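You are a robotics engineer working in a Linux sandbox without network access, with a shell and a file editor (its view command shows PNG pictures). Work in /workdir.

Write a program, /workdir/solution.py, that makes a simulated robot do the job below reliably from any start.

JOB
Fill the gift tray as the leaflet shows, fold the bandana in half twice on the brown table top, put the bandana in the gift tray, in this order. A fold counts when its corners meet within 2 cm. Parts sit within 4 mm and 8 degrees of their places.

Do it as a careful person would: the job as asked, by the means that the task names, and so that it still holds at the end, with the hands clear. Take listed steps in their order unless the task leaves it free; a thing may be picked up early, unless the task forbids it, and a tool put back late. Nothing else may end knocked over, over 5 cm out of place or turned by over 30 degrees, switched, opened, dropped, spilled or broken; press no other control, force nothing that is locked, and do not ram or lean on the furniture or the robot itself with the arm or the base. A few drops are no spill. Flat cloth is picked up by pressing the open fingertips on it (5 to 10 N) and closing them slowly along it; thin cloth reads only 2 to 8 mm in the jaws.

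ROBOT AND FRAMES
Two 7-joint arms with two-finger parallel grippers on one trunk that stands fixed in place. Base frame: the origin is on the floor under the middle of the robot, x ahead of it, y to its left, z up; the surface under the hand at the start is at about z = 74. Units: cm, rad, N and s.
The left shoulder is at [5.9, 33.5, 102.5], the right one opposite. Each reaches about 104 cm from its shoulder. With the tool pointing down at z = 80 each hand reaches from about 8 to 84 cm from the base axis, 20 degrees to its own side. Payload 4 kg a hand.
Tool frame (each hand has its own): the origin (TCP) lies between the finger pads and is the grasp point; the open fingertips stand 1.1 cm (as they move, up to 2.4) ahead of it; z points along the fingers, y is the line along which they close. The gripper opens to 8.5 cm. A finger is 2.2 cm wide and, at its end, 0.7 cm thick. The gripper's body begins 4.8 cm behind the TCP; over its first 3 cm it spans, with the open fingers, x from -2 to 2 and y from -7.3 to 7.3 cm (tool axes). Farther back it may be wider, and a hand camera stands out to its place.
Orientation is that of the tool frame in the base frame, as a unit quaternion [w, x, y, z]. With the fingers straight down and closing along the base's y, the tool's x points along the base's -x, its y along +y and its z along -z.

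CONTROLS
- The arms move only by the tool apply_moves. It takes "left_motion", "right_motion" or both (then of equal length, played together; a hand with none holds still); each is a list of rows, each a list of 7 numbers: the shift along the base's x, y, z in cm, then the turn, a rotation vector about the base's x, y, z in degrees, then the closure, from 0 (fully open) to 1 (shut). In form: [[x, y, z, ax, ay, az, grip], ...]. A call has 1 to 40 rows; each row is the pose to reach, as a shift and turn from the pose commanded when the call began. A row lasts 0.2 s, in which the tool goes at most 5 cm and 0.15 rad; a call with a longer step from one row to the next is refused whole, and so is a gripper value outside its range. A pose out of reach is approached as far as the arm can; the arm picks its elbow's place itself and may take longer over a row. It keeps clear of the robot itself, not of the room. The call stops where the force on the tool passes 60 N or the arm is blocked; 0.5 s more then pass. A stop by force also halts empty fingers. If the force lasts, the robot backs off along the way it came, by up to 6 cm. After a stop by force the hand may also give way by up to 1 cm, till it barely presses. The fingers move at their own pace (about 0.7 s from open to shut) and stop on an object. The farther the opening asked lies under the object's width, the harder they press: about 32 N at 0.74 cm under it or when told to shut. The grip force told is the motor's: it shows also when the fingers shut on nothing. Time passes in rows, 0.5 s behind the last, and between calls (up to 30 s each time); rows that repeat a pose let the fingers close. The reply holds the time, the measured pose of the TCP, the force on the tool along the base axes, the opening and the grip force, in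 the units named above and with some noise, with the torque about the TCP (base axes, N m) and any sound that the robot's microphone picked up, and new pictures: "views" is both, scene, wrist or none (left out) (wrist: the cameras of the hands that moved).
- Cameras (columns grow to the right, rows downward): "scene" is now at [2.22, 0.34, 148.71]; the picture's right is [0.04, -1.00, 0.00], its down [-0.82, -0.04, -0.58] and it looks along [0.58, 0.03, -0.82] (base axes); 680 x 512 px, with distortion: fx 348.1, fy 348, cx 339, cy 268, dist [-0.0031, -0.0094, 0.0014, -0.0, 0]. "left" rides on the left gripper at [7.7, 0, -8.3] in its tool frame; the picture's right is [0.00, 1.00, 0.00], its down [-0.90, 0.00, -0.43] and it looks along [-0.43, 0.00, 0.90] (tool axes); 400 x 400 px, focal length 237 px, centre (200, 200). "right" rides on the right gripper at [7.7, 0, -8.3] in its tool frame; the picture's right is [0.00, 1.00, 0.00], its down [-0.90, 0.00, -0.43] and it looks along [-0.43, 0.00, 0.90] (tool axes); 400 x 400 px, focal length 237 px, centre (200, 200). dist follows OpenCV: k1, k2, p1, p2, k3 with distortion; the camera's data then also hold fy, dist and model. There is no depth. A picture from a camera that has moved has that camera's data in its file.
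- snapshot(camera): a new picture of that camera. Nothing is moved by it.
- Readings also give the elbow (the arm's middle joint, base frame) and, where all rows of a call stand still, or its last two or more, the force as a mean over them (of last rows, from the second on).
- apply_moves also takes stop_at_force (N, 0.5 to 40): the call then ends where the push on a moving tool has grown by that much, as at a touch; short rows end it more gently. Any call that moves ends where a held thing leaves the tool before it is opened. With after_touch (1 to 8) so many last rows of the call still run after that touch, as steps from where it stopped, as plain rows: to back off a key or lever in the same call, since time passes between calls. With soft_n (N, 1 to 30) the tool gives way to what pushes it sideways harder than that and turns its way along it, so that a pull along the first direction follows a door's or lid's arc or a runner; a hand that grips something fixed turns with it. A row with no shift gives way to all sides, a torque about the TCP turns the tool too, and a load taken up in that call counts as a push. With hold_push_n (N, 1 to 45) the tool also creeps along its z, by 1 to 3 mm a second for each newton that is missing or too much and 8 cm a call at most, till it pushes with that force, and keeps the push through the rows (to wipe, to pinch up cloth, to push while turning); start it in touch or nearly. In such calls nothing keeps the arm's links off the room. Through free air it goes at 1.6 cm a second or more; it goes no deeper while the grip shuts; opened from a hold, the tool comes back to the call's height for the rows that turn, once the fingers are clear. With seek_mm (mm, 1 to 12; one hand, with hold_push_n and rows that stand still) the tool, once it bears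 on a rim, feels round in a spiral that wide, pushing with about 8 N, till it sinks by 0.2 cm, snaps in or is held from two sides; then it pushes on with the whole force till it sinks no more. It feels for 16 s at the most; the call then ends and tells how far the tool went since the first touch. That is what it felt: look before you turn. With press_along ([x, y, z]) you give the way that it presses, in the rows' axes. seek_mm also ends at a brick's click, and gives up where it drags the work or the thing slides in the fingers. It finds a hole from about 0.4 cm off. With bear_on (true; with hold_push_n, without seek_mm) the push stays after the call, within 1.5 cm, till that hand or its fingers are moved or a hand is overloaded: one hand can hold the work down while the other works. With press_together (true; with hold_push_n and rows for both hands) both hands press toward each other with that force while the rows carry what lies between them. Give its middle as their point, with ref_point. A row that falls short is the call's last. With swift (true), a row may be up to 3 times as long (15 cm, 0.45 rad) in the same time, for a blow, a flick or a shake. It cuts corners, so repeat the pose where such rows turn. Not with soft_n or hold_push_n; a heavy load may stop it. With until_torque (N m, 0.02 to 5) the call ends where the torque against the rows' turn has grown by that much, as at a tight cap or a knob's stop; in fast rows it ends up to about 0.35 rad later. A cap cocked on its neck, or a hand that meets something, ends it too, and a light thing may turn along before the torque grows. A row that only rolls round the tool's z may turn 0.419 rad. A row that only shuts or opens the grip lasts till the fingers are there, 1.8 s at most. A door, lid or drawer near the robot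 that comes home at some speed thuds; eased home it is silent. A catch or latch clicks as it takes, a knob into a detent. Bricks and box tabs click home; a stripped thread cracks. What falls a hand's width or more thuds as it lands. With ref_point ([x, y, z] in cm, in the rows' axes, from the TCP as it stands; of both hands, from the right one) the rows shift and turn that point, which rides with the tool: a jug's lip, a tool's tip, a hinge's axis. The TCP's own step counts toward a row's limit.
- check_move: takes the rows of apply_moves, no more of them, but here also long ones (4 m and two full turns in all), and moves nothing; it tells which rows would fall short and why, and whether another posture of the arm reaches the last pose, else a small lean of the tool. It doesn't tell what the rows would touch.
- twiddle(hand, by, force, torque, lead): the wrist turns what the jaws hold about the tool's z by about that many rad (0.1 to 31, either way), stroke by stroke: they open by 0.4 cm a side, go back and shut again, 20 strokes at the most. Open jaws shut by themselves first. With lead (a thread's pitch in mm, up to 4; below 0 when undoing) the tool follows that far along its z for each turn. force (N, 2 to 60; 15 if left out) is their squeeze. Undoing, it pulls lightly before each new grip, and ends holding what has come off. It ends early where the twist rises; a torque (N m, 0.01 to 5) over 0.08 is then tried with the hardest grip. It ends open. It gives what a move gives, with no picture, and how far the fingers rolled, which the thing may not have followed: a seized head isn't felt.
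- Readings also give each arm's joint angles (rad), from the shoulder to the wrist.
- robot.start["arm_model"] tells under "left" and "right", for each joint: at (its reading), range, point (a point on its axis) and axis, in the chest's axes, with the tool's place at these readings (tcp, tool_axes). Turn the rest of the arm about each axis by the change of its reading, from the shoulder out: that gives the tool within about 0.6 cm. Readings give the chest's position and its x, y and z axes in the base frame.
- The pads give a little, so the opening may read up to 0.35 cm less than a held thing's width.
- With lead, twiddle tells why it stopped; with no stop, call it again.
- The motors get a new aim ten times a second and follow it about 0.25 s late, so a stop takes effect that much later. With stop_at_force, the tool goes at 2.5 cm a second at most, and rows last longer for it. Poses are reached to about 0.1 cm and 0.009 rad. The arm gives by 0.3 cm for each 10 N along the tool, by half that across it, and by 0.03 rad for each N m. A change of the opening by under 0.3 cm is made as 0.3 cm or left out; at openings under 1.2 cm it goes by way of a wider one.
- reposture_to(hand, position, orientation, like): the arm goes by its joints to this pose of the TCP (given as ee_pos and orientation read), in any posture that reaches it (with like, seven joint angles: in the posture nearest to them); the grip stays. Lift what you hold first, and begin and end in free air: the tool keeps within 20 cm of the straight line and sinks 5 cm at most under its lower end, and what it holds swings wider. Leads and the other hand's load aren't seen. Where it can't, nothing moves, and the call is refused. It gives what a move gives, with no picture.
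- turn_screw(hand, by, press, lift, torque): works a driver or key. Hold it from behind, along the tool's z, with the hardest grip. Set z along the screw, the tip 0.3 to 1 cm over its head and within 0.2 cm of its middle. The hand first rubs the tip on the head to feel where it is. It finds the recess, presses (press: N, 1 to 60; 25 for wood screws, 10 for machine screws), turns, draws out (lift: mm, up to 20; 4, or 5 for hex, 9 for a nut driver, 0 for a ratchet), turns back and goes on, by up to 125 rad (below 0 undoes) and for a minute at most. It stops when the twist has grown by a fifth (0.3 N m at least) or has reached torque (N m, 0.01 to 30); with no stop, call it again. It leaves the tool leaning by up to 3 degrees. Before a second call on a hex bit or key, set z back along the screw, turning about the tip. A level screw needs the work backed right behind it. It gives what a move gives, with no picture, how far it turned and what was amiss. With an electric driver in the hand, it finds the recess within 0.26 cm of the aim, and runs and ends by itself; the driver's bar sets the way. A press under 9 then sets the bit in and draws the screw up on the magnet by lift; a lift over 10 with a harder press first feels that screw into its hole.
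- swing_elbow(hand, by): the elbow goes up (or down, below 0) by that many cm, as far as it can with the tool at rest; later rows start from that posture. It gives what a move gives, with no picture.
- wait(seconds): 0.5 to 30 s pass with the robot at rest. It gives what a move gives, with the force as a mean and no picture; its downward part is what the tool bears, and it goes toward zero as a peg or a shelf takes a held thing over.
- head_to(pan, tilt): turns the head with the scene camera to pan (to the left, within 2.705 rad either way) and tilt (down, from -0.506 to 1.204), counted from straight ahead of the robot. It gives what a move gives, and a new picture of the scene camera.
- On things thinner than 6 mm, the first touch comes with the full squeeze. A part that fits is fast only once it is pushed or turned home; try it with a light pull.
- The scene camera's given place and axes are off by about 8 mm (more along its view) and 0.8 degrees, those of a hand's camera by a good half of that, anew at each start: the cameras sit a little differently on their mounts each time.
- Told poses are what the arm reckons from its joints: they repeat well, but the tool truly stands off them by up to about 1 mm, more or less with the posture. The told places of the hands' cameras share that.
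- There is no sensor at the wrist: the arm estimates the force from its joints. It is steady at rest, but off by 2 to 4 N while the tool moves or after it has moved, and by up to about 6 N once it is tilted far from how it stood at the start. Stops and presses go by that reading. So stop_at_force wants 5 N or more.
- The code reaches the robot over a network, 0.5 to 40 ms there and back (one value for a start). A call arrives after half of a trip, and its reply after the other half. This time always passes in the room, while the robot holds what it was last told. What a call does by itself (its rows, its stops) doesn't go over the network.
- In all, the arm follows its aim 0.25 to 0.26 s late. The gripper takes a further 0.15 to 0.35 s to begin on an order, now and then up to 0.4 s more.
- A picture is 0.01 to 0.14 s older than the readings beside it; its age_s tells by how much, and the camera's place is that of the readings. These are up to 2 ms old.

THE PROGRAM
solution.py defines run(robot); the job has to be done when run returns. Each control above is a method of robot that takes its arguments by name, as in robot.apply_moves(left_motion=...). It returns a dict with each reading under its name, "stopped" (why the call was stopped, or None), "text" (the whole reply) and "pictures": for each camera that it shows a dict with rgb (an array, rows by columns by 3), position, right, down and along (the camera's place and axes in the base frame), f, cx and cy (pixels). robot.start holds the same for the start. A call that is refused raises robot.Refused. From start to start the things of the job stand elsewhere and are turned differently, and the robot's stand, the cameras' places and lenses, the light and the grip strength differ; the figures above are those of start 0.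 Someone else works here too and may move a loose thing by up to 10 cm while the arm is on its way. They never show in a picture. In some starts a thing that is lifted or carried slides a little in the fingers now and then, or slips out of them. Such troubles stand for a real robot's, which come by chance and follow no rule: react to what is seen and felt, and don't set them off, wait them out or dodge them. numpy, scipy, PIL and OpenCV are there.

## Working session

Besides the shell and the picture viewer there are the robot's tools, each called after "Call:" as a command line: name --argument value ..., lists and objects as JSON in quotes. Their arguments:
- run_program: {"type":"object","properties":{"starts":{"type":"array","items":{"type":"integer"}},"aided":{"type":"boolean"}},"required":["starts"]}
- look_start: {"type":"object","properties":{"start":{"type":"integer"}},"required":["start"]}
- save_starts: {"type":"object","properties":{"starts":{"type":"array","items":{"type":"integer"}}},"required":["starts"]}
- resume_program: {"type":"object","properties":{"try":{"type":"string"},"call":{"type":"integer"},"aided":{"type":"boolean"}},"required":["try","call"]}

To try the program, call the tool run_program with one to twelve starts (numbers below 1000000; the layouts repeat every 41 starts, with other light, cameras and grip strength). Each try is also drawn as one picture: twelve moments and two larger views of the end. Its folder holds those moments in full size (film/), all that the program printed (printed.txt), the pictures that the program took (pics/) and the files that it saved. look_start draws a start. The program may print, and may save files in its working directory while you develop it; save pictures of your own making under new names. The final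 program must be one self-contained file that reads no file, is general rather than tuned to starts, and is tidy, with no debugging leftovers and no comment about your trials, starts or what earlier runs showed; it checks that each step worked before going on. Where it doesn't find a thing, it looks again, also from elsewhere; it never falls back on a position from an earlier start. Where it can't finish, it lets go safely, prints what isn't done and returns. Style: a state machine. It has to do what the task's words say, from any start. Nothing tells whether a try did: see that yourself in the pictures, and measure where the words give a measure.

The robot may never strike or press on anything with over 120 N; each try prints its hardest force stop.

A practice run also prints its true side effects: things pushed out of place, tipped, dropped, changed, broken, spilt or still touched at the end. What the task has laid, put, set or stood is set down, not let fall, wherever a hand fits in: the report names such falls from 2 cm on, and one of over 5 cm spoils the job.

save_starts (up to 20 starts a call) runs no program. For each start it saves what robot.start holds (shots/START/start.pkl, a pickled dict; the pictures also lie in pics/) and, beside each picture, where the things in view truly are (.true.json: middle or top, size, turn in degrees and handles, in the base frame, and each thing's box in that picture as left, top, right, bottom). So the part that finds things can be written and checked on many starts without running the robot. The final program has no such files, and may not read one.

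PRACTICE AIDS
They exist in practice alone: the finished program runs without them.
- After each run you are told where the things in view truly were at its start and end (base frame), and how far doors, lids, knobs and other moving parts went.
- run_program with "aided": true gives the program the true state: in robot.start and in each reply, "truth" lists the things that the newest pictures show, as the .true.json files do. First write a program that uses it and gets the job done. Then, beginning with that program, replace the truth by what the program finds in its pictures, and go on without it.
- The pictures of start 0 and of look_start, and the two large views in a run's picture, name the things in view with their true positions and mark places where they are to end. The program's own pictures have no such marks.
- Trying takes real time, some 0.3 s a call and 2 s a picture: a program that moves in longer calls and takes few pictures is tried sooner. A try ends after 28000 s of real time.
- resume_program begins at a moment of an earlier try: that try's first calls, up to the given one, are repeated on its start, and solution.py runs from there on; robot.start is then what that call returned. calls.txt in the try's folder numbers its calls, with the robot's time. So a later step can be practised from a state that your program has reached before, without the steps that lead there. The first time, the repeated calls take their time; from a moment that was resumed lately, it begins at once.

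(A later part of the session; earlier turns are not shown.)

Call:
run_program --starts '[4,14,2,21]' --aided true

```text
start 4: the program ran to its end; ended at 470 s after 261 calls; force stops 0; side effects: none; picture: runs/092_start4/film.png
truly, at the start (base frame, cm): gift tray middle [54.1, -40.3, 75.5], turned -77.0 degrees; divider bar middle [67.7, -5.9, 75.8], turned -126.0 degrees; velvet insert middle [55.6, -8.3, 77.3], turned -95.0 degrees; yellow miniature middle [46.8, -5.8, 76.5], turned -23.0 degrees; green miniature middle [47.2, 5.7, 76.5], turned 117.0 degrees; blue miniature middle [38.1, -6.5, 76.5], turned -92.0 degrees; pink miniature middle [32.9, -8.4, 76.5], turned 49.0 degrees; hand cream pot middle [31.9, -25.4, 75.6], turned 174.0 degrees; gold scarf ring middle [40.0, -19.1, 74.7], turned -101.0 degrees; silver scarf ring middle [40.2, -11.8, 74.7], turned -144.0 degrees; bandana middle [53.0, 27.7, 74.2], its own corners [[35.7, 42.7, 74.2], [37.5, 10.9, 74.1], [70.1, 11.9, 74.3], [68.7, 44.9, 74.1]], 94% lying open; brown table top top [65.5, -3.0, 74.0], turned -90.0 degrees; gift tray top [50.4, -41.1, 74.4], turned -77.0 degrees
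truly, at the end (base frame, cm): gift tray middle [54.6, -40.5, 75.5], turned -77.0 degrees; divider bar middle [61.3, -39.0, 76.2], turned 103.0 degrees; velvet insert middle [65.3, -38.2, 77.7], turned -77.0 degrees; yellow miniature middle [63.3, -30.2, 79.1], turned -77.0 degrees; green miniature middle [64.1, -33.2, 79.1], turned 104.0 degrees; blue miniature middle [64.8, -36.3, 79.1], turned 104.0 degrees; pink miniature middle [65.5, -39.3, 79.1], turned -76.0 degrees; hand cream pot middle [66.4, -42.7, 78.2], turned 170.0 degrees; gold scarf ring middle [67.2, -46.3, 78.9], turned -106.0 degrees; silver scarf ring middle [67.2, -46.3, 80.4], turned -166.0 degrees; bandana middle [50.3, -40.5, 74.8], its own corners [[55.6, -30.8, 74.8], [55.2, -30.3, 74.7], [55.2, -30.2, 74.5], [55.1, -30.4, 75.0]], 25% lying open; brown table top top [65.5, -3.0, 74.0], turned -90.0 degrees; gift tray top [50.9, -41.3, 74.4], turned -77.0 degrees
ok
89 [-0.   -0.16]
! seen0 pairs 32.7(1.0 -32.7 -0.1) 32.8(32.8 1.3 -0.1) top 75.5 0.0
! crease 2.9 [-14.56   0.     1.  ] [14.56  0.   -1.  ] [ 53.13   6.51 182.1 ] [ 52.   4. 180.]
! pinch at 16.2 16.4 -16.5 -16.6 in 1.2 1.4 1.3 1.4 tilt 0.17 w 0.29 0.24
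! sym 1.6 0.12 0.92
! sym -1.6 0.28 0.95
! hang pairs 0.8(0.8 0.1 0.0) 1.9(1.9 -0.2 0.2) top 92.1 0.29 0.24
! laid pairs 0.4(0.2 -0.2 0.3) 0.5(0.5 -0.1 0.2) top 76.3 0.29 0.24
! seen1 pairs 0.4(0.2 -0.2 0.3) 0.5(0.5 -0.1 0.2) top 75.1
! crease 4.3 [ 4.74  0.   -1.  ] [-4.94 25.    1.  ] [ 58.86   4.19 270.23] [ 52.     8.   270.23]
! pinch at -16.7 16.7 16.9 -16.6 in 2.7 2.7 2.8 2.8 tilt 0.01 w 0.4 0.35
! sym -0.6 0.08 0.98
! sym 1.2 0.12 0.95
! hang 1.9 al 0.6 -0.2 -1.1 0.7 sd 0.4 0.1 -0.2 -0.3 top 92.9 0.4 0.32
! laid 0.9 al 0.3 0.1 -0.6 0.2 sd 0.3 0.1 -0.2 -0.1 top 77.4 0.4 0.32
! seen2 0.9 al 0.3 0.1 -0.6 0.2 sd 0.3 0.1 -0.2 -0.1 top 75.8
! crease 1.0 [ 0  0 -1] [ 52.52  10.57 -92.16] [ 51.49 -44.77 -76.82]
! pinch at -11.5 -11.3 -10.8 -11.5 in -1.0 -1.0 -1.0 -0.9 tilt -19.97 w 0.64
! hang 2.1 al 0.3 -0.0 -0.9 0.6 sd -0.6 -0.0 0.2 0.4 z 0.8 -0.2 -0.8 0.1 top 97.5 0.61
! laid 1.3 al -0.5 0.0 0.2 0.3 sd -0.3 -0.1 -0.3 0.6 top 78.3 0.61
! seen2 1.3 al -0.5 -0.0 0.1 0.4 sd -0.3 -0.1 -0.2 0.6 top 77.4
! seen2 1.2 al -0.5 0.0 0.1 0.4 sd -0.3 -0.0 -0.2 0.5 top 76.5 0.0
! seen2 0.8 al -0.4 0.1 0.2 0.1 sd -0.2 0.0 0.0 0.2 top 76.5 0.0
! END insert 0.17 0.08 -0.00 yellow -0.04 -0.15 -0.00 | cloth 0.8 at -1.0 -0.3 top 76.5 real 1088

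start 14: the program ran to its end; ended at 432 s after 242 calls; force stops 0; side effects: none; picture: runs/092_start14/film.png
truly, at the start (base frame, cm): gift tray middle [70.1, -54.0, 75.5], turned 91.0 degrees; divider bar middle [89.7, -17.2, 75.8], turned -89.0 degrees; velvet insert middle [72.8, -19.7, 77.3], turned -94.0 degrees; yellow miniature middle [51.4, -33.8, 76.5], turned -14.0 degrees; green miniature middle [69.7, -33.4, 76.5], turned 41.0 degrees; blue miniature middle [59.4, -13.3, 76.5], turned -1.0 degrees; pink miniature middle [63.3, -4.5, 76.5], turned 94.0 degrees; hand cream pot middle [62.8, -37.4, 75.6], turned -79.0 degrees; gold scarf ring middle [61.5, -29.9, 74.7], turned -162.0 degrees; silver scarf ring middle [60.5, -21.1, 74.7], turned 87.0 degrees; bandana middle [71.7, 18.8, 74.2], its own corners [[55.3, 34.8, 74.2], [55.2, 3.0, 74.1], [87.8, 2.0, 74.3], [88.4, 35.0, 74.1]], 94% lying open; brown table top top [85.5, -13.0, 74.0], turned -90.0 degrees; gift tray top [73.9, -53.9, 74.4], turned 91.0 degrees
truly, at the end (base frame, cm): gift tray middle [68.0, -55.4, 75.5], turned 93.0 degrees; divider bar middle [61.3, -55.7, 76.2], turned -87.0 degrees; velvet insert middle [57.0, -55.9, 77.7], turned 93.0 degrees; yellow miniature middle [57.4, -64.0, 79.1], turned -87.0 degrees; green miniature middle [57.3, -60.9, 79.1], turned -87.0 degrees; blue miniature middle [57.1, -57.8, 79.1], turned -87.0 degrees; pink miniature middle [57.0, -54.8, 79.1], turned 93.0 degrees; hand cream pot middle [56.8, -51.1, 78.2], turned -75.0 degrees; gold scarf ring middle [56.6, -47.5, 78.9], turned -176.0 degrees; silver scarf ring middle [65.0, -54.3, 75.1], turned 80.0 degrees; bandana middle [71.7, 18.8, 74.2],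 its own corners [[55.3, 34.8, 74.2], [55.2, 3.0, 74.1], [87.8, 2.0, 74.3], [88.4, 35.0, 74.1]], 94% lying open; brown table top top [85.5, -13.0, 74.0], turned -90.0 degrees; gift tray top [71.8, -55.2, 74.4], turned 93.0 degrees
ok
! rim divider 0 0.71
! not seated divider
! rim divider 0 2.07
! cannot leave silver ring
! set_part_down silver ring there is no place to set the silver ring down
! recover silver ring there is no place to set the silver ring down
! recover silver ring there is no place to set the silver ring down
! recover silver ring there is no place to set the silver ring down
! recover silver ring there is no place to set the silver ring down
! recover silver ring there is no place to set the silver ring down
! recover silver ring there is no place to set the silver ring down
! recover silver ring there is no place to set the silver ring down
! GAVE UP seating the silver ring
! END divider 0.05 -0.22 -0.00 insert 0.08 0.15 -0.00 silver ring -7.21 -8.07 -5.30 | cloth 46.2 at 73.9 -3.7 top 76.0 real 759

start 2: the program ran to its end; ended at 507 s after 283 calls; force stops 0; side effects: none; picture: runs/092_start2/film.png
truly, at the start (base frame, cm): gift tray middle [57.9, -38.6, 75.5], turned 36.0 degrees; divider bar middle [71.0, -6.2, 75.8], turned -79.0 degrees; velvet insert middle [60.9, -7.8, 77.3], turned 102.0 degrees; yellow miniature middle [45.5, -16.4, 76.5], turned -23.0 degrees; green miniature middle [59.6, 6.5, 76.5], turned -171.0 degrees; blue miniature middle [46.6, -8.0, 76.5], turned 9.0 degrees; pink miniature middle [78.3, -12.4, 76.5], turned -88.0 degrees; hand cream pot middle [45.3, -1.7, 75.6], turned 156.0 degrees; gold scarf ring middle [52.1, 4.0, 74.7], turned -161.0 degrees; silver scarf ring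 middle [52.9, -16.5, 74.7], turned 4.0 degrees; bandana middle [62.0, 34.2, 74.2], its own corners [[40.9, 42.9, 74.2], [52.7, 13.5, 74.1], [83.3, 24.7, 74.3], [71.4, 55.6, 74.1]], 94% lying open; brown table top top [75.5, 2.0, 74.0], turned -90.0 degrees; gift tray top [60.2, -41.6, 74.4], turned 36.0 degrees
truly, at the end (base frame, cm): gift tray middle [57.9, -37.9, 75.5], turned 36.0 degrees; divider bar middle [54.0, -32.3, 76.2], turned 36.0 degrees; velvet insert middle [51.5, -29.1, 77.7], turned 36.0 degrees; yellow miniature middle [44.9, -33.9, 79.1], turned 36.0 degrees; green miniature middle [47.3, -32.0, 79.1], turned -144.0 degrees; blue miniature middle [49.9, -30.2, 79.1], turned 36.0 degrees; pink miniature middle [52.5, -28.4, 79.1], turned -144.0 degrees; hand cream pot middle [55.3, -26.3, 78.2], turned 161.0 degrees; gold scarf ring middle [58.3, -24.2, 78.9], turned -162.0 degrees; silver scarf ring middle [58.2, -24.2, 80.4], turned -4.0 degrees; bandana middle [60.1, -41.4, 74.9], its own corners [[58.5, -52.3, 74.8], [58.1, -52.5, 74.6], [58.3, -52.5, 74.5], [58.4, -52.5, 75.0]], 25% lying open; brown table top top [75.5, 2.0, 74.0], turned -90.0 degrees; gift tray top [60.1, -41.0, 74.4], turned 36.0 degrees
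ok
.0
! draw [62.34 33.97] -68 [65.2   7.01] -92 [24.46 17.29]
! seen0 pairs 32.8(32.7 2.4 -0.1) 32.9(2.1 -32.8 -0.1) top 75.5 0.0
! crease 2.5 [-14.55   0.     1.  ] [14.55  0.   -1.  ] [ 63.54   8.33 183.85] [ 54.   4. 180.]
! pinch at 16.3 16.4 -16.6 -16.5 in 1.2 1.4 1.3 1.3 tilt 0.16 w 0.19 0.19
! sym 1.8 0.36 0.95
! sym -1.6 0.08 0.93
! hang pairs 0.8(0.7 0.2 0.4) 1.5(1.4 -0.3 0.5) top 91.8 0.19 0.19
! laid pairs 0.4(0.2 -0.2 0.3) 0.6(0.6 -0.1 0.1) top 76.2 0.19 0.19
! seen1 pairs 0.5(0.3 -0.2 0.3) 0.6(0.6 -0.1 0.1) top 75.3
! crease 4.8 [ 4.74  0.   -1.  ] [-4.94 25.    1.  ] [ 60.88   3.96 270.28] [ 52.     8.   270.28]
! pinch at -16.8 16.6 16.8 -16.7 in 2.8 2.8 2.9 3.0 tilt 0.07 w 0.37 0.31
! sym -0.4 -1.44 0.97
! sym 0.2 0.00 0.96
! hang 3.2 al 0.0 -0.6 -1.3 1.8 sd -0.1 0.2 -0.2 0.2 z 0.9 -0.6 -0.5 0.1 top 93.0 0.37 0.31
! laid 1.1 al -0.5 0.4 -0.5 0.6 sd -0.1 0.2 -0.3 0.1 top 77.4 0.37 0.31
! seen2 1.1 al -0.5 0.4 -0.5 0.6 sd -0.0 0.3 -0.3 0.1 top 76.5
! crease 1.8 [0 0 1] [ 52.82  10.68 -91.23] [  58.19  -38.41 -234.09]
! pinch at -10.4 -11.2 -10.4 -11.4 in -0.3 -0.3 -0.2 0.1 tilt -20.07 w 0.59
! hang 1.6 al 0.2 -0.3 -0.5 0.5 sd 0.1 -0.2 0.3 -0.2 z 0.1 0.0 -0.6 0.5 top 97.3 0.56
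! laid 0.5 al 0.1 -0.2 0.1 0.0 sd 0.2 -0.2 -0.0 0.0 top 78.4 0.56
! seen2 0.5 al 0.0 -0.2 0.0 0.1 sd 0.2 -0.2 -0.1 0.0 top 77.8
! seen2 0.5 al -0.0 -0.1 0.0 0.1 sd 0.2 -0.2 -0.0 0.0 top 77.0 0.0
! END divider 0.14 -0.11 -0.00 insert -0.01 0.02 -0.00 | cloth 0.5 at -0.3 -0.2 top 77.0 real 1108

start 21: the program ran to its end; ended at 365 s after 193 calls; force stops 0; side effects: none; picture: runs/092_start21/film.png
truly, at the start (base frame, cm): gift tray middle [61.3, -56.4, 75.5], turned -19.0 degrees; divider bar middle [60.6, -5.7, 75.8], turned -4.0 degrees; velvet insert middle [65.2, -22.5, 77.3], turned 76.0 degrees; yellow miniature middle [77.8, -21.6, 76.5], turned 79.0 degrees; green miniature middle [56.2, -17.1, 76.5], turned 89.0 degrees; blue miniature middle [55.1, -10.2, 76.5], turned 134.0 degrees; pink miniature middle [60.5, -36.6, 76.5], turned 151.0 degrees; hand cream pot middle [42.3, -25.4, 75.6], turned 55.0 degrees; gold scarf ring middle [51.0, -19.7, 74.7], turned 124.0 degrees; silver scarf ring middle [51.7, -24.7, 74.7], turned 171.0 degrees; bandana middle [60.0, 14.0, 74.2], its own corners [[42.5, 28.7, 74.2], [44.8, -3.0, 74.1], [77.3, -1.6, 74.3], [75.4, 31.4, 74.1]], 94% lying open; brown table top top [75.5, -13.0, 74.0], turned -90.0 degrees; gift tray top [60.0, -60.0, 74.4], turned -19.0 degrees
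truly, at the end (base frame, cm): gift tray middle [61.7, -55.9, 75.5], turned -19.0 degrees; divider bar middle [63.9, -49.5, 76.2], turned -19.0 degrees; velvet insert middle [65.2, -45.6, 77.7], turned -19.0 degrees; yellow miniature middle [57.3, -42.9, 79.1], turned -19.0 degrees; green miniature middle [60.3, -43.9, 79.1], turned -19.0 degrees; blue miniature middle [63.3, -44.9, 79.1], turned 161.0 degrees; pink miniature middle [66.2, -46.0, 79.1], turned 161.0 degrees; hand cream pot middle [42.3, -25.4, 75.6], turned 55.0 degrees; gold scarf ring middle [51.0, -19.7, 74.7], turned 124.0 degrees; silver scarf ring middle [51.7, -24.7, 74.7], turned 171.0 degrees; bandana middle [60.0, 14.0, 74.2], its own corners [[42.5, 28.7, 74.2], [44.8, -3.0, 74.1], [77.3, -1.6, 74.3], [75.4, 31.4, 74.1]], 94% lying open; brown table top top [75.5, -13.0, 74.0], turned -90.0 degrees; gift tray top [60.5, -59.5, 74.4], turned -19.0 degrees
ok
! cannot leave yellow
! set down yellow [ 58. -29.  74.] 0.24
! not seated pink
! take_part pink the pink is nowhere to be seen
! take_part pink there is no way to grip the pink
! take_part pink there is no way to grip the pink
! take_part pink there is no way to grip the pink
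! take_part pink there is no way to grip the pink
! take_part pink there is no way to grip the pink
! GAVE UP seating the pink
! END divider -0.00 -0.16 -0.00 insert -0.04 0.02 -0.00 pot -32.98 11.64 -2.60 gold ring -30.25 19.87 -4.20 silver ring -27.96 15.37 -5.70 | cloth 46.1 at -24.4 69.4 top 76.0 real 597
```

```bash
cd /workdir && ls && wc -l src/*.py dev/wrap.py && ls runs | tail -8 && cat src/f_parts.py
```

```text
__pycache__
dev
pics
runs
shots
solution.py
src
start0
tmp
   166 src/a_geom.py
    62 src/b_things.py
   314 src/c_vision.py
   195 src/d_motion.py
   274 src/e_scene.py
   430 src/f_parts.py
   427 src/g_cloth.py
   184 src/h_job.py
    80 dev/wrap.py
  2132 total
088_start6
089_start6
090_start6
091_start6
092_start14
092_start2
092_start21
092_start4


# ---------------------------------------------------------------- handling the parts

PAD_DEPTH = .9                                      # a part is held this far behind the fingertips
EASY_REACH = 68.                                    # from the shoulder, with the fingers straight down
SLACK, RELEASE = 1.6, 1.1                           # how much wider than a part the fingers open to take and to leave it


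class Seat:
    """Where a part belongs: its host, its pose there, how deep it goes in and how far above the floor it is let go."""

    def __init__(self, host, pose, depth, early=0.):
        self.host, self.pose, self.depth, self.early = host, pose, depth, early


SEATS = {
    'divider': Seat('tray', frame(0, SLOT_Y, TRAY_WALL), TRAY_HEIGHT - TRAY_WALL),
    'insert': Seat('tray', frame(0, INSERT_Y, TRAY_WALL), TRAY_HEIGHT - TRAY_WALL, early=1.1),   # no finger fits beside it
    **{name: Seat('insert', frame(x, 0, INSERT_TOP - POCKET_DEPTH), POCKET_DEPTH) for name, x in POCKET_X.items()},
    'pot': Seat('insert', frame(WELL_X, 0, INSERT_TOP - WELL_DEPTH), WELL_DEPTH),
    'gold ring': Seat('insert', frame(PEG_X, 0, INSERT_TOP), PEG_TOP - INSERT_TOP),
    'silver ring': Seat('insert', frame(PEG_X, 0, INSERT_TOP + RING_HEIGHT), PEG_TOP - INSERT_TOP - RING_HEIGHT)}



def lead_in(name, attempt):
    """The poses by which a part passes the rim of its seat, from where its foot is level with that rim."""
    if name == 'divider':
        # One end, then the other, sweeps across its slot as it sinks; the first end is kept against its wall.
        end, poses = vec(-10.45, 0, 0), []
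        for t in np.linspace(0, 1, 37):
            poses.append(Frame((.2, .22 * np.sin(6 * np.pi * t), .25 - .7 * t), turn((0, -3, 0))))
        for t in np.linspace(0, 1, 37):
            poses.append(Frame((-.2 - .2 * t, 0, -.45 - .1 * t), turn((0, 2.2 * (t - 1), .7 * np.sin(6 * np.pi * t)))))
        return [Frame(end) @ pose @ Frame(-end) for pose in poses]
    if name == 'insert':
        # Its outer edge dips in first and is laid against the wall, which leaves the other one clear of the ribs.
        edge = vec(0, 2.8, 0)
        return [Frame(edge + (0, y, z), turn((roll, 0, 0))) @ Frame(-edge)
                for y, z, roll in ((-.15, 1, -6), (-.15, -.3, -6), (.35, -.35, -6), (.45, -.8, 0))]
    aside = towards(135 * attempt) * min(.04 * attempt, .16)
    return [Frame(aside + z * UP) for z in (.4, -.5)]


# Where a part may be gripped: the point between the pads, the line they close along, the width, and a cost.
ALONG, ACROSS = vec(1, 0, 0), vec(0, 1, 0)
GRIPS = {
    'divider': [((x, 0, z), ACROSS, 1.2, cost + z - 1.9) for x, cost in ((-2.2, 0), (-4.5, 1), (2.5, 2.5), (5, 3.5)) for z in (1.9, 2.6)],
    'insert': [((x, 0, z), side * ACROSS, 5.6, abs(x) / 3 + 3.65 - z) for x in (0, 2, -2, 4, -4) for z in (3.65, 2.5) for side in (1, -1)],
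    **dict.fromkeys(POCKET_X, [((0, 0, 2.85), ACROSS, 1.6, 0), ((0, 0, 3.15), ACROSS, 1.6, .5),
                               ((0, 0, 2), ACROSS, 1.6, 1), ((0, 0, 2.4), ALONG, 2.4, 1.5)]),
    'pot': [((0, 0, 2.75), ACROSS, 3.2, 0), ((0, 0, 3.05), ACROSS, 3.2, .7), ((0, 0, 1.9), ACROSS, 3.2, 1)],
    **dict.fromkeys(('gold ring', 'silver ring'), [((0, 0, 1.15), ACROSS, 2.6, 0), ((0, 0, 1.45), ACROSS, 2.6, .8),
                                                   ((0, 0, 1.7), ACROSS, 2.6, 2)])}


AS_TAKEN, SLID = ((.2, .06, .04), (.4, .5, .5)), ((.04, .06, .5), (.4, 2, .5))   # how a part may sit in the fingers


class Plan:
    """How a part is taken and where it goes: the tool in the part's frame at either end, and the spin of the part."""

    def __init__(self, thing, width, hold, taking, spin, goal):
        self.thing, self.width, self.hold, self.taking, self.spin, self.goal = thing, width, hold, taking, spin, goal
        self.final = False                          # whether the goal is the part's seat
        self.squeeze = 0 if thing.name == 'divider' else width - .35    # the others are held gently: the insert would crush
        self.opening = min(width + SLACK + angle_between(hold.R[:, 1], taking.R[:, 1]) / 25, WIDE_OPEN)


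class Planner:
    """Chooses how the right hand grips a thing so that it can both take it and leave it."""

    def __init__(self, body, scene):
        self.body, self.scene, self.arm = body, scene, body.arms['right']

    def strain(self, tool):
        """How awkward a tool pose is for the arm."""
        lean, span = angle_between(tool.R[:, 2], -UP), max(self.arm.span(tool), self.arm.span(tool.shifted(7 * UP)))
        if lean > 52 or span > ARM_SPAN[1] or self.arm.span(tool) < ARM_SPAN[0]:
            return np.inf
        twist = (heading(-tool.R[:, 0]) - self.arm.bearing(tool.p)) % 360 - 180
        return (lean / 18) ** 2 + (twist / 140) ** 4 + max(span - 68, 0) / 3

    def crowding(self, thing, pose, tool, openings):
        """How near the hand comes to the table and to other things as it goes in and out."""
        fingers, rest = (np.vstack(group) for group in zip(*map(hand_points, openings)))
        points = tool(np.vstack([fingers, rest]))
        swept = np.vstack([points, points + 2 * UP, points + 4.5 * UP, points - 2.5 * tool.R[:, 2], points - 5 * tool.R[:, 2]])
        room = min(self.scene.clearance(swept, thing), thing.distance(tool(rest), pose).min())
        return np.inf if min(room, points[:, 2].min() - TABLE) < .12 else .25 / room

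    def holds(self, thing):
        """The ways to hold a thing: cost, the tool in the thing's frame, and the width between the pads."""
        upright = self.scene.placed[thing].R[2, 2] > .8
        for (point, closing, width, cost), back in itertools.product(GRIPS[thing.name], (0,) if upright else (0, .5, 1)):
            for angle in (0, 10, -10, 20, -20, 30, -30, 45, -45, 60, -60, 90, -90, 120, -120, 135, -135, 180):
                fingers = turn(closing * angle) @ -UP
                axes = np.c_[np.cross(closing, fingers), closing, fingers]
                yield cost + back, Frame(point + fingers * (PAD_DEPTH - back - tip_reach(width)), axes), width
        if thing.name == 'insert':
            # At the end of the arm's reach the fingers lean across it: one lies on its upper edge, the other's tip on its side.
            for x, side, skew in itertools.product((0, 3, -3), (1, -1), (10, -10, 18, -18)):
                axes = turn((skew, 0, 0)) @ frame(yaw=90 - 90 * side).R @ FINGERS_DOWN
                down = PAD_DEPTH + 5.6 * np.sin(np.radians(abs(skew)))
                tips = vec(x, -2.8 * np.sign(skew), INSERT_TOP - down)
                width = 5.6 * np.cos(np.radians(skew)) + down * np.sin(np.radians(abs(skew)))
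                yield 2 + abs(x) / 3, Frame(tips + axes @ (0, side * np.sign(skew) * width / 2, -tip_reach(width)), axes), width

    def takings(self, thing, hold, width):
        """The tool poses that lead to a hold, with their costs: the narrow divider squares itself to leaning fingers."""
        pivot = Frame((0, 0, tip_reach(width) - PAD_DEPTH))
        return [(hold @ pivot.turned((skew, 0, 0)) @ pivot.inv, 2 * bool(skew) + abs(skew) / 8)
                for skew in ((0, 12, -12, 22, -22, 32, -32) if thing.name == 'divider' else (0,))]

    def devise(self, thing, goals):
        """The easiest plan that takes a part to one of the goals (pose, cost); None if there is none."""
        pose, queue, order = self.scene.placed[thing], [], itertools.count()
        for cost, hold, width in self.holds(thing):
            picks = sorted(((c + self.strain(pose @ frame(yaw=spin) @ taking), spin, taking) for spin in thing.spins
                            for taking, c in self.takings(thing, hold, width)), key=lambda entry: entry[0])
            if picks[0][0] < np.inf:
                places = sorted(((c + 1.5 * self.strain(goal @ hold), goal) for goal, c in goals), key=lambda entry: entry[0])
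                heapq.heappush(queue, (cost + picks[0][0] + places[0][0], next(order), (cost, hold, width, picks, places)))
        tried = 0
        while queue and queue[0][0] < np.inf and tried < 60:
            total, _, entry = heapq.heappop(queue)
            if isinstance(entry, Plan):
                tried += 1
                if self.body.can_go('right', self.way_of(entry)):
                    print('  plan', thing.name, round(total, 1), entry.hold.p, 'lean', *[s.lean for s in self.stances(entry)], 'yaw', *[round(s.yaw) for s in self.stances(entry)])  #D
                    return entry
                continue
            cost, hold, width, picks, places = entry
            places = [(c + self.crowding(thing, goal, goal @ hold, (width, width + RELEASE)), goal) for c, goal in places[:16] if c < np.inf]
            for c, spin, taking in picks[:16] if min(c for c, _ in places) < np.inf else []:
                plans = [(d, Plan(thing, width, hold, taking, spin, goal)) for d, goal in places if c + d < np.inf]
                if plans:
                    c += self.crowding(thing, pose, pose @ frame(yaw=spin) @ taking, (width, plans[0][1].opening))
                for d, plan in plans:
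                    take, leave = self.stances(plan)
                    heapq.heappush(queue, (cost + c + d + abs(take.yaw - leave.yaw) / 400, next(order), plan))
        return None

    def stances(self, plan):
        taken = self.scene.placed[plan.thing] @ frame(yaw=plan.spin)
        return self.arm.stance(taken @ plan.taking, plan.opening), self.arm.stance(plan.goal @ plan.hold, plan.squeeze)

    def way_of(self, plan):
        take, leave = self.stances(plan)
        before = take.but(by=-7 * take.tool.R[:, 2])
        return self.scene.way(self.body.stance('right'), before) + [take] + self.scene.way(take, leave)

    def seat_goals(self, thing):
        seat = SEATS[thing.name]
        pose = (self.scene.placed[self.scene.things[seat.host]] @ seat.pose).shifted(seat.early * UP)
        return [(pose @ frame(yaw=spin), 0) for spin in thing.spins]

    def free_goals(self, thing, rest=Frame()):
        """Free places in easy reach, on the table or in the tray, where a part may stand to be gripped anew."""
        scene, goals = self.scene, []
        spots = np.vstack([scene.table_spots, scene.placed[scene.tray]((0, BED_Y, 0))])
        for spot, z in zip(spots, scene.floor(spots)):
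            cost = (norm((spot - self.arm.shoulder)[:2]) - 52) ** 2 / 80
            for yaw in range(0, 360, 30) if cost < 3 and scene.clearance(at_height(spot, TABLE + 2)[None], thing) > 2.9 else ():
                pose = frame(spot[0], spot[1], z, yaw) @ rest
                points = pose(thing.points[::3])
                room = scene.clearance(at_level(points, TABLE + 2.5), thing)
                if room > 1.5 and scene.on_bare_table(points):
                    goals.append((pose, cost + 6 / room))
        return sorted(goals, key=lambda goal: goal[1])[:72]


class Handler(Planner):
    """Picks and places rigid things with the right hand."""

    def __init__(self, body, scene):
        super().__init__(body, scene)
        self.plan = self.grip = None                # grip: the held part in the tool frame

    def take(self, plan):
        """Looks at the part once more from close by, and grips it. False if it has to be planned anew."""
        body, scene, thing = self.body, self.scene, plan.thing
        take, expected = self.stances(plan)[0], scene.placed[thing]
        scene.travel('right', take.but(by=-7 * take.tool.R[:, 2]))
        scene.update(body.view('right'), thing)
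        pose = scene.placed.get(thing)
        if pose is None or norm(pose.p - expected.p) > .7 or norm(turn_of(pose.R @ expected.R.T)) > 8:
            return False
        pose = pose @ frame(yaw=plan.spin)
        take = Stance.of(pose @ plan.taking, take.yaw, take.opening)
        body.move('right', take.but(by=-4 * take.tool.R[:, 2]))
        body.go({'right': [take]}, step=.5, rest=1, stop_at_force=7)
        tool = body.tool('right')
        if norm(tool.p - take.p) < .45:
            body.grip('right', plan.squeeze)
        print('  take', tool.p - take.p, 'width', body.width('right'), body.reading['right_grasp_force'])  #D
        if not body.holds('right') or abs(body.width('right') - plan.width + .1) > .35:
            self.let_go(plan.opening, -take.tool.R[:, 2])
            return False
        squared = tool @ plan.taking.inv @ plan.hold
        self.plan, self.grip = plan, Frame(squared.inv(pose.p) * (1, 0, 1) + plan.hold.inv.p * ACROSS, plan.hold.R.T)
        return True

    def lift(self):
        del self.scene.placed[self.plan.thing]
        self.body.move('right', self.body.stance('right').but(by=1.5 * UP), step=.75)

    def let_go(self, opening, away=UP):
        self.body.grip('right', opening)
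        self.grip, stance = None, self.body.stance('right')
        self.body.move('right', stance.but(by=2.5 * away), stance.but(by=7 * away), step=2, rest=1)

    def inspect(self, view):
        """Measures how the part sits in the fingers: as it was, or slid down or swung about the pads since."""
        thing, tool, pose = self.plan.thing, view.tool, view.tool @ self.grip
        if not self.body.holds('right'):
            raise Trouble(f'the {thing.name} has slipped from the fingers')
        axes = np.c_[np.cross(tool.R[:, 1], UP), tool.R[:, 1], UP]

        def fitted(start, play):
            placed = {**self.scene.placed, thing: start}
            shifts, turns = play[0], np.multiply(play[1], (1, .05 if thing.name == 'divider' else 1, 1))
            return (*fit([view], placed, {thing: (start, freedom(shifts, turns, axes))})[thing], placed[thing])

        best = fitted(pose, AS_TAKEN)
        if best[1] < .7 or norm(best[2].p - pose.p) > .2:
            pads = tool @ Frame((0, 0, tip_reach(self.plan.width) - PAD_DEPTH))
            starts = [((pads @ Frame(R=turn((0, swing, 0))) @ pads.inv @ pose).shifted(-drop * UP), abs(swing) + 10 * drop)
                      for swing in (0, 7, -7, 16, -16, 28, -28) for drop in (0, .45, .9)]
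            fits = [(fitted(start, SLID), change) for start, change in starts]
            slid = max(fits, key=lambda entry: entry[0][0] * (1 - entry[1] / 150))[0]
            print('  slid?', best[:2], slid[:2])  #D
            best = slid if slid[0] > .9 * best[0] else best
        grip = self.grip  #D
        if best[1] > .55:
            self.grip = tool.inv @ best[2]
        print('  held', best[0], round(best[1], 2), self.grip.p - grip.p, turn_of(self.grip.R @ grip.R.T))  #D

    def measure(self, host):
        """Fits the held part and its host in the same picture, so that the camera's errors drop out."""
        scene, view = self.scene, self.body.view('right')
        self.inspect(view)
        placed = {**scene.placed, self.plan.thing: view.tool @ self.grip}
        agreeing, share = fit([view], placed, {host: (placed[host], freedom((.3, .3, .05), (.1, .1, 2)))})[host]
        print('  host', agreeing, round(share, 2), placed[host].p - scene.placed[host].p, turn_of(placed[host].R @ scene.placed[host].R.T))  #D
        if agreeing >= 20 and share > .65:
            scene.put(host, placed[host])
        return share > .5

    def stance_for(self, pose):
        """The stance that has the held part at this pose."""
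        return Stance.of(pose @ self.grip.inv, self.arm.stance(self.plan.goal @ self.plan.hold, 0).yaw, self.plan.squeeze)

    def touch_down(self, pose, force=6):
        """Lowers the held part on a pose until it bears. Tells how far above that pose it then is."""
        goal = self.stance_for(pose)
        self.body.go({'right': [goal.but(by=-.5 * UP)]}, step=.25, stop_at_force=force)
        return self.body.tool('right').p[2] - goal.p[2]

    def felt(self, short):
        """Takes note that the held part hangs lower than was thought."""
        self.grip = self.grip.shifted(self.body.tool('right').R.T @ (-short * UP))

    def can_leave(self, goal):
        tool, width = goal @ self.grip.inv, self.plan.width
        return self.strain(tool) + self.crowding(self.plan.thing, goal, tool, (width, width + RELEASE)) < np.inf

    def set_down(self):
        """Stands the held part on a free place."""
        scene, plan, thing = self.scene, self.plan, self.plan.thing
        self.body.move('right', self.body.stance('right').but(z=CRUISE), rest=1)
        self.inspect(self.body.view('right'))
        goals = sorted(self.free_goals(thing), key=lambda goal: goal[1] + self.strain(goal[0] @ self.grip.inv))
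        for plan.goal in [plan.goal] * (not plan.final) + [goal for goal, _ in goals]:
            above = self.stance_for(plan.goal.shifted(2.5 * UP))
            if self.can_leave(plan.goal) and self.body.can_go('right', scene.way(self.body.stance('right'), above)):
                scene.travel('right', above)
                short = self.touch_down(plan.goal)
                print('! set down', thing.name, plan.goal.p, round(short, 2))  #D
                scene.placed[thing] = plan.goal
                return self.let_go(min(plan.width + SLACK, WIDE_OPEN))
        raise Trouble(f'there is no place to set the {thing.name} down')

    def level_divider(self, spin):
        """Presses the divider on the tray's end wall, which swings it level in the fingers and tells how low it hangs."""
        wall = self.scene.placed[self.scene.tray] @ frame(0, (TRAY_SIZE[1] - TRAY_WALL) / 2, TRAY_HEIGHT) @ spin
        self.grip = Frame(self.grip.p, self.plan.hold.R.T)
        self.scene.travel('right', self.stance_for(wall.shifted(4 * UP)))
        short = self.touch_down(wall.shifted(-.8 * UP), 18) - .8
        print('  level', round(short, 2), self.body.reading['right_force'])  #D
        self.felt(min(short + .3, .5))

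    def steering(self, thing):
        """How a small part is moved aside as it sinks: against the arm's give, and so that it takes the insert to its place."""
        tray, off = self.scene.placed[self.scene.tray], self.misfit(self.scene.insert)[0][0]
        return -tray.R[:, 0] * np.clip(off, -.25, .25) * ('ring' not in thing.name) - .1 * level(self.body.tool('right').p - self.arm.shoulder)

    def seat(self):
        """Carries the held part to its seat and sets it in. False if it is still held, and needs another grip."""
        body, scene, plan = self.body, self.scene, self.plan
        thing, seat = plan.thing, SEATS[plan.thing.name]
        host = scene.things[seat.host]
        spin, small = Frame(R=(scene.placed[host] @ seat.pose).R.T @ plan.goal.R), host is scene.insert

        def from_rim(pose):
            return (scene.placed[host] @ seat.pose).shifted(seat.depth * UP) @ spin @ pose

        for attempt in range(7 if small else 3):
            if thing.name == 'divider':
                if not attempt:
                    scene.travel('right', self.stance_for(from_rim(frame(z=10))))
                    self.measure(host)
                self.level_divider(spin)
            if not (attempt and small):
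                scene.travel('right', self.stance_for(from_rim(frame(z=4 if small else 10))))
                if not self.measure(host):
                    raise Trouble(f'the {host.name} is not where it was')
            body.move('right', self.stance_for(from_rim(frame(z=1.5 if small else 2.5))), step=2, rest=1)
            if small:
                self.measure(host)
            if not self.can_leave(from_rim(frame(z=seat.early - seat.depth))):
                print('! cannot leave', thing.name)  #D
                return False
            way = [self.stance_for(from_rim(pose)) for pose in lead_in(thing.name, attempt)]
            aside = (way[-1].p - self.stance_for(from_rim(Frame())).p) * (1, 1, 0)
            steer = self.steering(thing) if small else 0
            bottom = from_rim(frame(z=seat.early - seat.depth)).shifted(aside + steer)
            if body.go({'right': way[:1]}, step=.4, rest=1, stop_at_force=6) or \
                    body.go({'right': way[1:]}, step=.15, stop_at_force=6 if small else 14):
                short = body.tool('right').p[2] - self.stance_for(bottom).p[2]
            else:
                short = self.touch_down(bottom.shifted(.5 * bool(seat.early) * UP)) + .5 * bool(seat.early)
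                if .3 < short < .8:
                    short = self.touch_down(bottom.shifted(.5 * UP), 9) + .5
            print('  seat', thing.name, round(short, 2), body.reading['right_force'])  #D
            if short < .7:
                scene.put(host, scene.placed[host].shifted(steer + .1 * level(bottom.p - self.arm.shoulder) if small else .7 * aside))
                scene.placed[thing], scene.hosts[thing] = scene.placed[host] @ seat.pose @ spin, host
                self.let_go(plan.width + RELEASE)
                return True
            print('! rim', thing.name, attempt, round(short, 2))  #D
            if small and short > seat.depth - .1:
                self.felt(short - seat.depth + .05)
            body.move('right', self.stance_for(from_rim(frame(z=1.5 if small else 4))), step=1)
        return False

    def misfit(self, thing):
        """How far a part is off its seat, in the seat's axes, and by how many degrees it is turned or tipped from it."""
        seat = SEATS[thing.name]
        miss = (self.scene.placed[self.scene.things[seat.host]] @ seat.pose).inv @ self.scene.placed[thing]
        return miss.p, min(norm(turn_of(miss.R @ frame(yaw=spin).R)) for spin in thing.spins) * (len(thing.spins) < 3)

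    def sits(self, thing, views):
        """Whether one of the pictures shows a part in its seat."""
        scene, expected = self.scene, self.scene.placed[thing]
        for view in views:
            for host in dict.fromkeys((scene.tray, scene.hosts[thing])):
                scene.confirm(host, view)
            if scene.confirm(thing, view):
                shift, angle = self.misfit(thing)
                print('  sits', thing.name, shift, round(angle, 1))  #D
                if abs(shift[1]) < .3 and (angle < 1.5 if thing.name == 'divider' else angle < 8 and abs(shift[0]) < .6):
                    return True
                scene.put(thing, expected)
        return False

    def looks_at(self, thing):
        """Pictures of a part that has just been left: from where the hand is, which won't do for the divider, and from the sides."""
        stance = self.body.stance('right')
        yaw = stance.yaw - self.arm.bearing(stance.p)
        if thing.name != 'divider':
            yield self.body.view('right')
        for spin in sorted((90, -90), key=lambda spin: abs(yaw + spin - 180)):
            yield self.scene.look(self.scene.placed[thing].p, 17, (yaw + spin) % 360)

    def centre_insert(self):
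        """Slides the insert to its place, by a part that sits in it."""
        scene = self.scene
        for thing in [scene.things[name] for name in ('pot', *POCKET_X)]:
            plan = self.devise(thing, [(scene.placed[thing] @ frame(yaw=spin), 0) for spin in thing.spins])
            if plan and self.take(plan):
                shift = -1.2 * self.misfit(scene.insert)[0][0] * scene.placed[scene.tray].R[:, 0]
                self.body.move('right', self.body.stance('right').but(by=shift), step=.1, rest=1)
                scene.put(scene.insert, scene.placed[scene.insert].shifted(shift))
                return self.let_go(plan.width + RELEASE)

    # ---- the tray

    def tray_shift(self):
        """The shortest free shift of the tray that brings all its places into easy reach; None if they are."""
        scene, pose = self.scene, self.scene.placed[self.scene.tray]
        places = pose([(POCKET_X['yellow'], INSERT_Y, 0), (PEG_X, INSERT_Y, 0)])
        outline = pose(scene.tray.edges[:, :3])

        def excess(shift):
            return norm((places + shift - self.arm.shoulder)[:, :2], axis=1).max() - EASY_REACH

        shifts = [length * towards(angle) for length in range(1, 17) for angle in range(100, 261, 10)]
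        for shift in sorted(shifts, key=lambda s: norm(s) + 4 * max(excess(s), 0)) if excess(0) > 1.5 else ():
            room = [scene.clearance(outline + t * shift, scene.tray, *scene.riders(scene.tray)) for t in np.linspace(0, 1, 5)]
            if min(room) > min(2.5, room[0] - .1):
                return shift
        return None

    def slide_tray(self, shift):
        """Takes the tray by a wall and slides it over the table."""
        body, scene, pose = self.body, self.scene, self.scene.placed[self.scene.tray]
        half, options = (np.array(TRAY_SIZE) - TRAY_WALL) / 2, []
        grips = [((side * half[0], y), 90) for side in (-1, 1) for y in (-10, -5, 0)]
        grips += [((x, side * half[1]), 0) for side in (-1, 1) for x in (-6, 0, 6)]
        for (point, yaw), flip in itertools.product(grips, (0, 180)):
            tool = pose @ Frame((*point, 1.3 + tip_reach(0)), frame(yaw=yaw + flip).R @ FINGERS_DOWN)
            lever = abs(np.cross(tool.p - pose.p, unit(shift))[2])
            cost = self.strain(tool) + self.strain(tool.shifted(shift)) + self.crowding(scene.tray, pose, tool, (2.4,)) + lever / 4
            options.append((cost, self.arm.stance(tool, 2.4)))
        for cost, stance in sorted(options, key=lambda option: option[0]):
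            before = stance.but(by=7 * UP)
            if cost < np.inf and body.can_go('right', scene.way(body.stance('right'), before) + [stance, stance.but(by=shift)]):
                scene.travel('right', before)
                if not scene.confirm(scene.tray, body.view('right')):
                    raise Trouble('the tray is not where it was')
                body.move('right', stance.but(by=3 * UP))
                if not body.go({'right': [stance]}, step=.5, stop_at_force=7):
                    body.grip('right', 0)
                    body.go({'right': [stance.but(by=shift, opening=0)]}, step=.8, rest=1)
                    scene.put(scene.tray, scene.placed[scene.tray].shifted((body.tool('right').p - stance.p) * (1, 1, 0)))
                self.let_go(2.4)
                return
        raise Trouble('the tray cannot be gripped')
```

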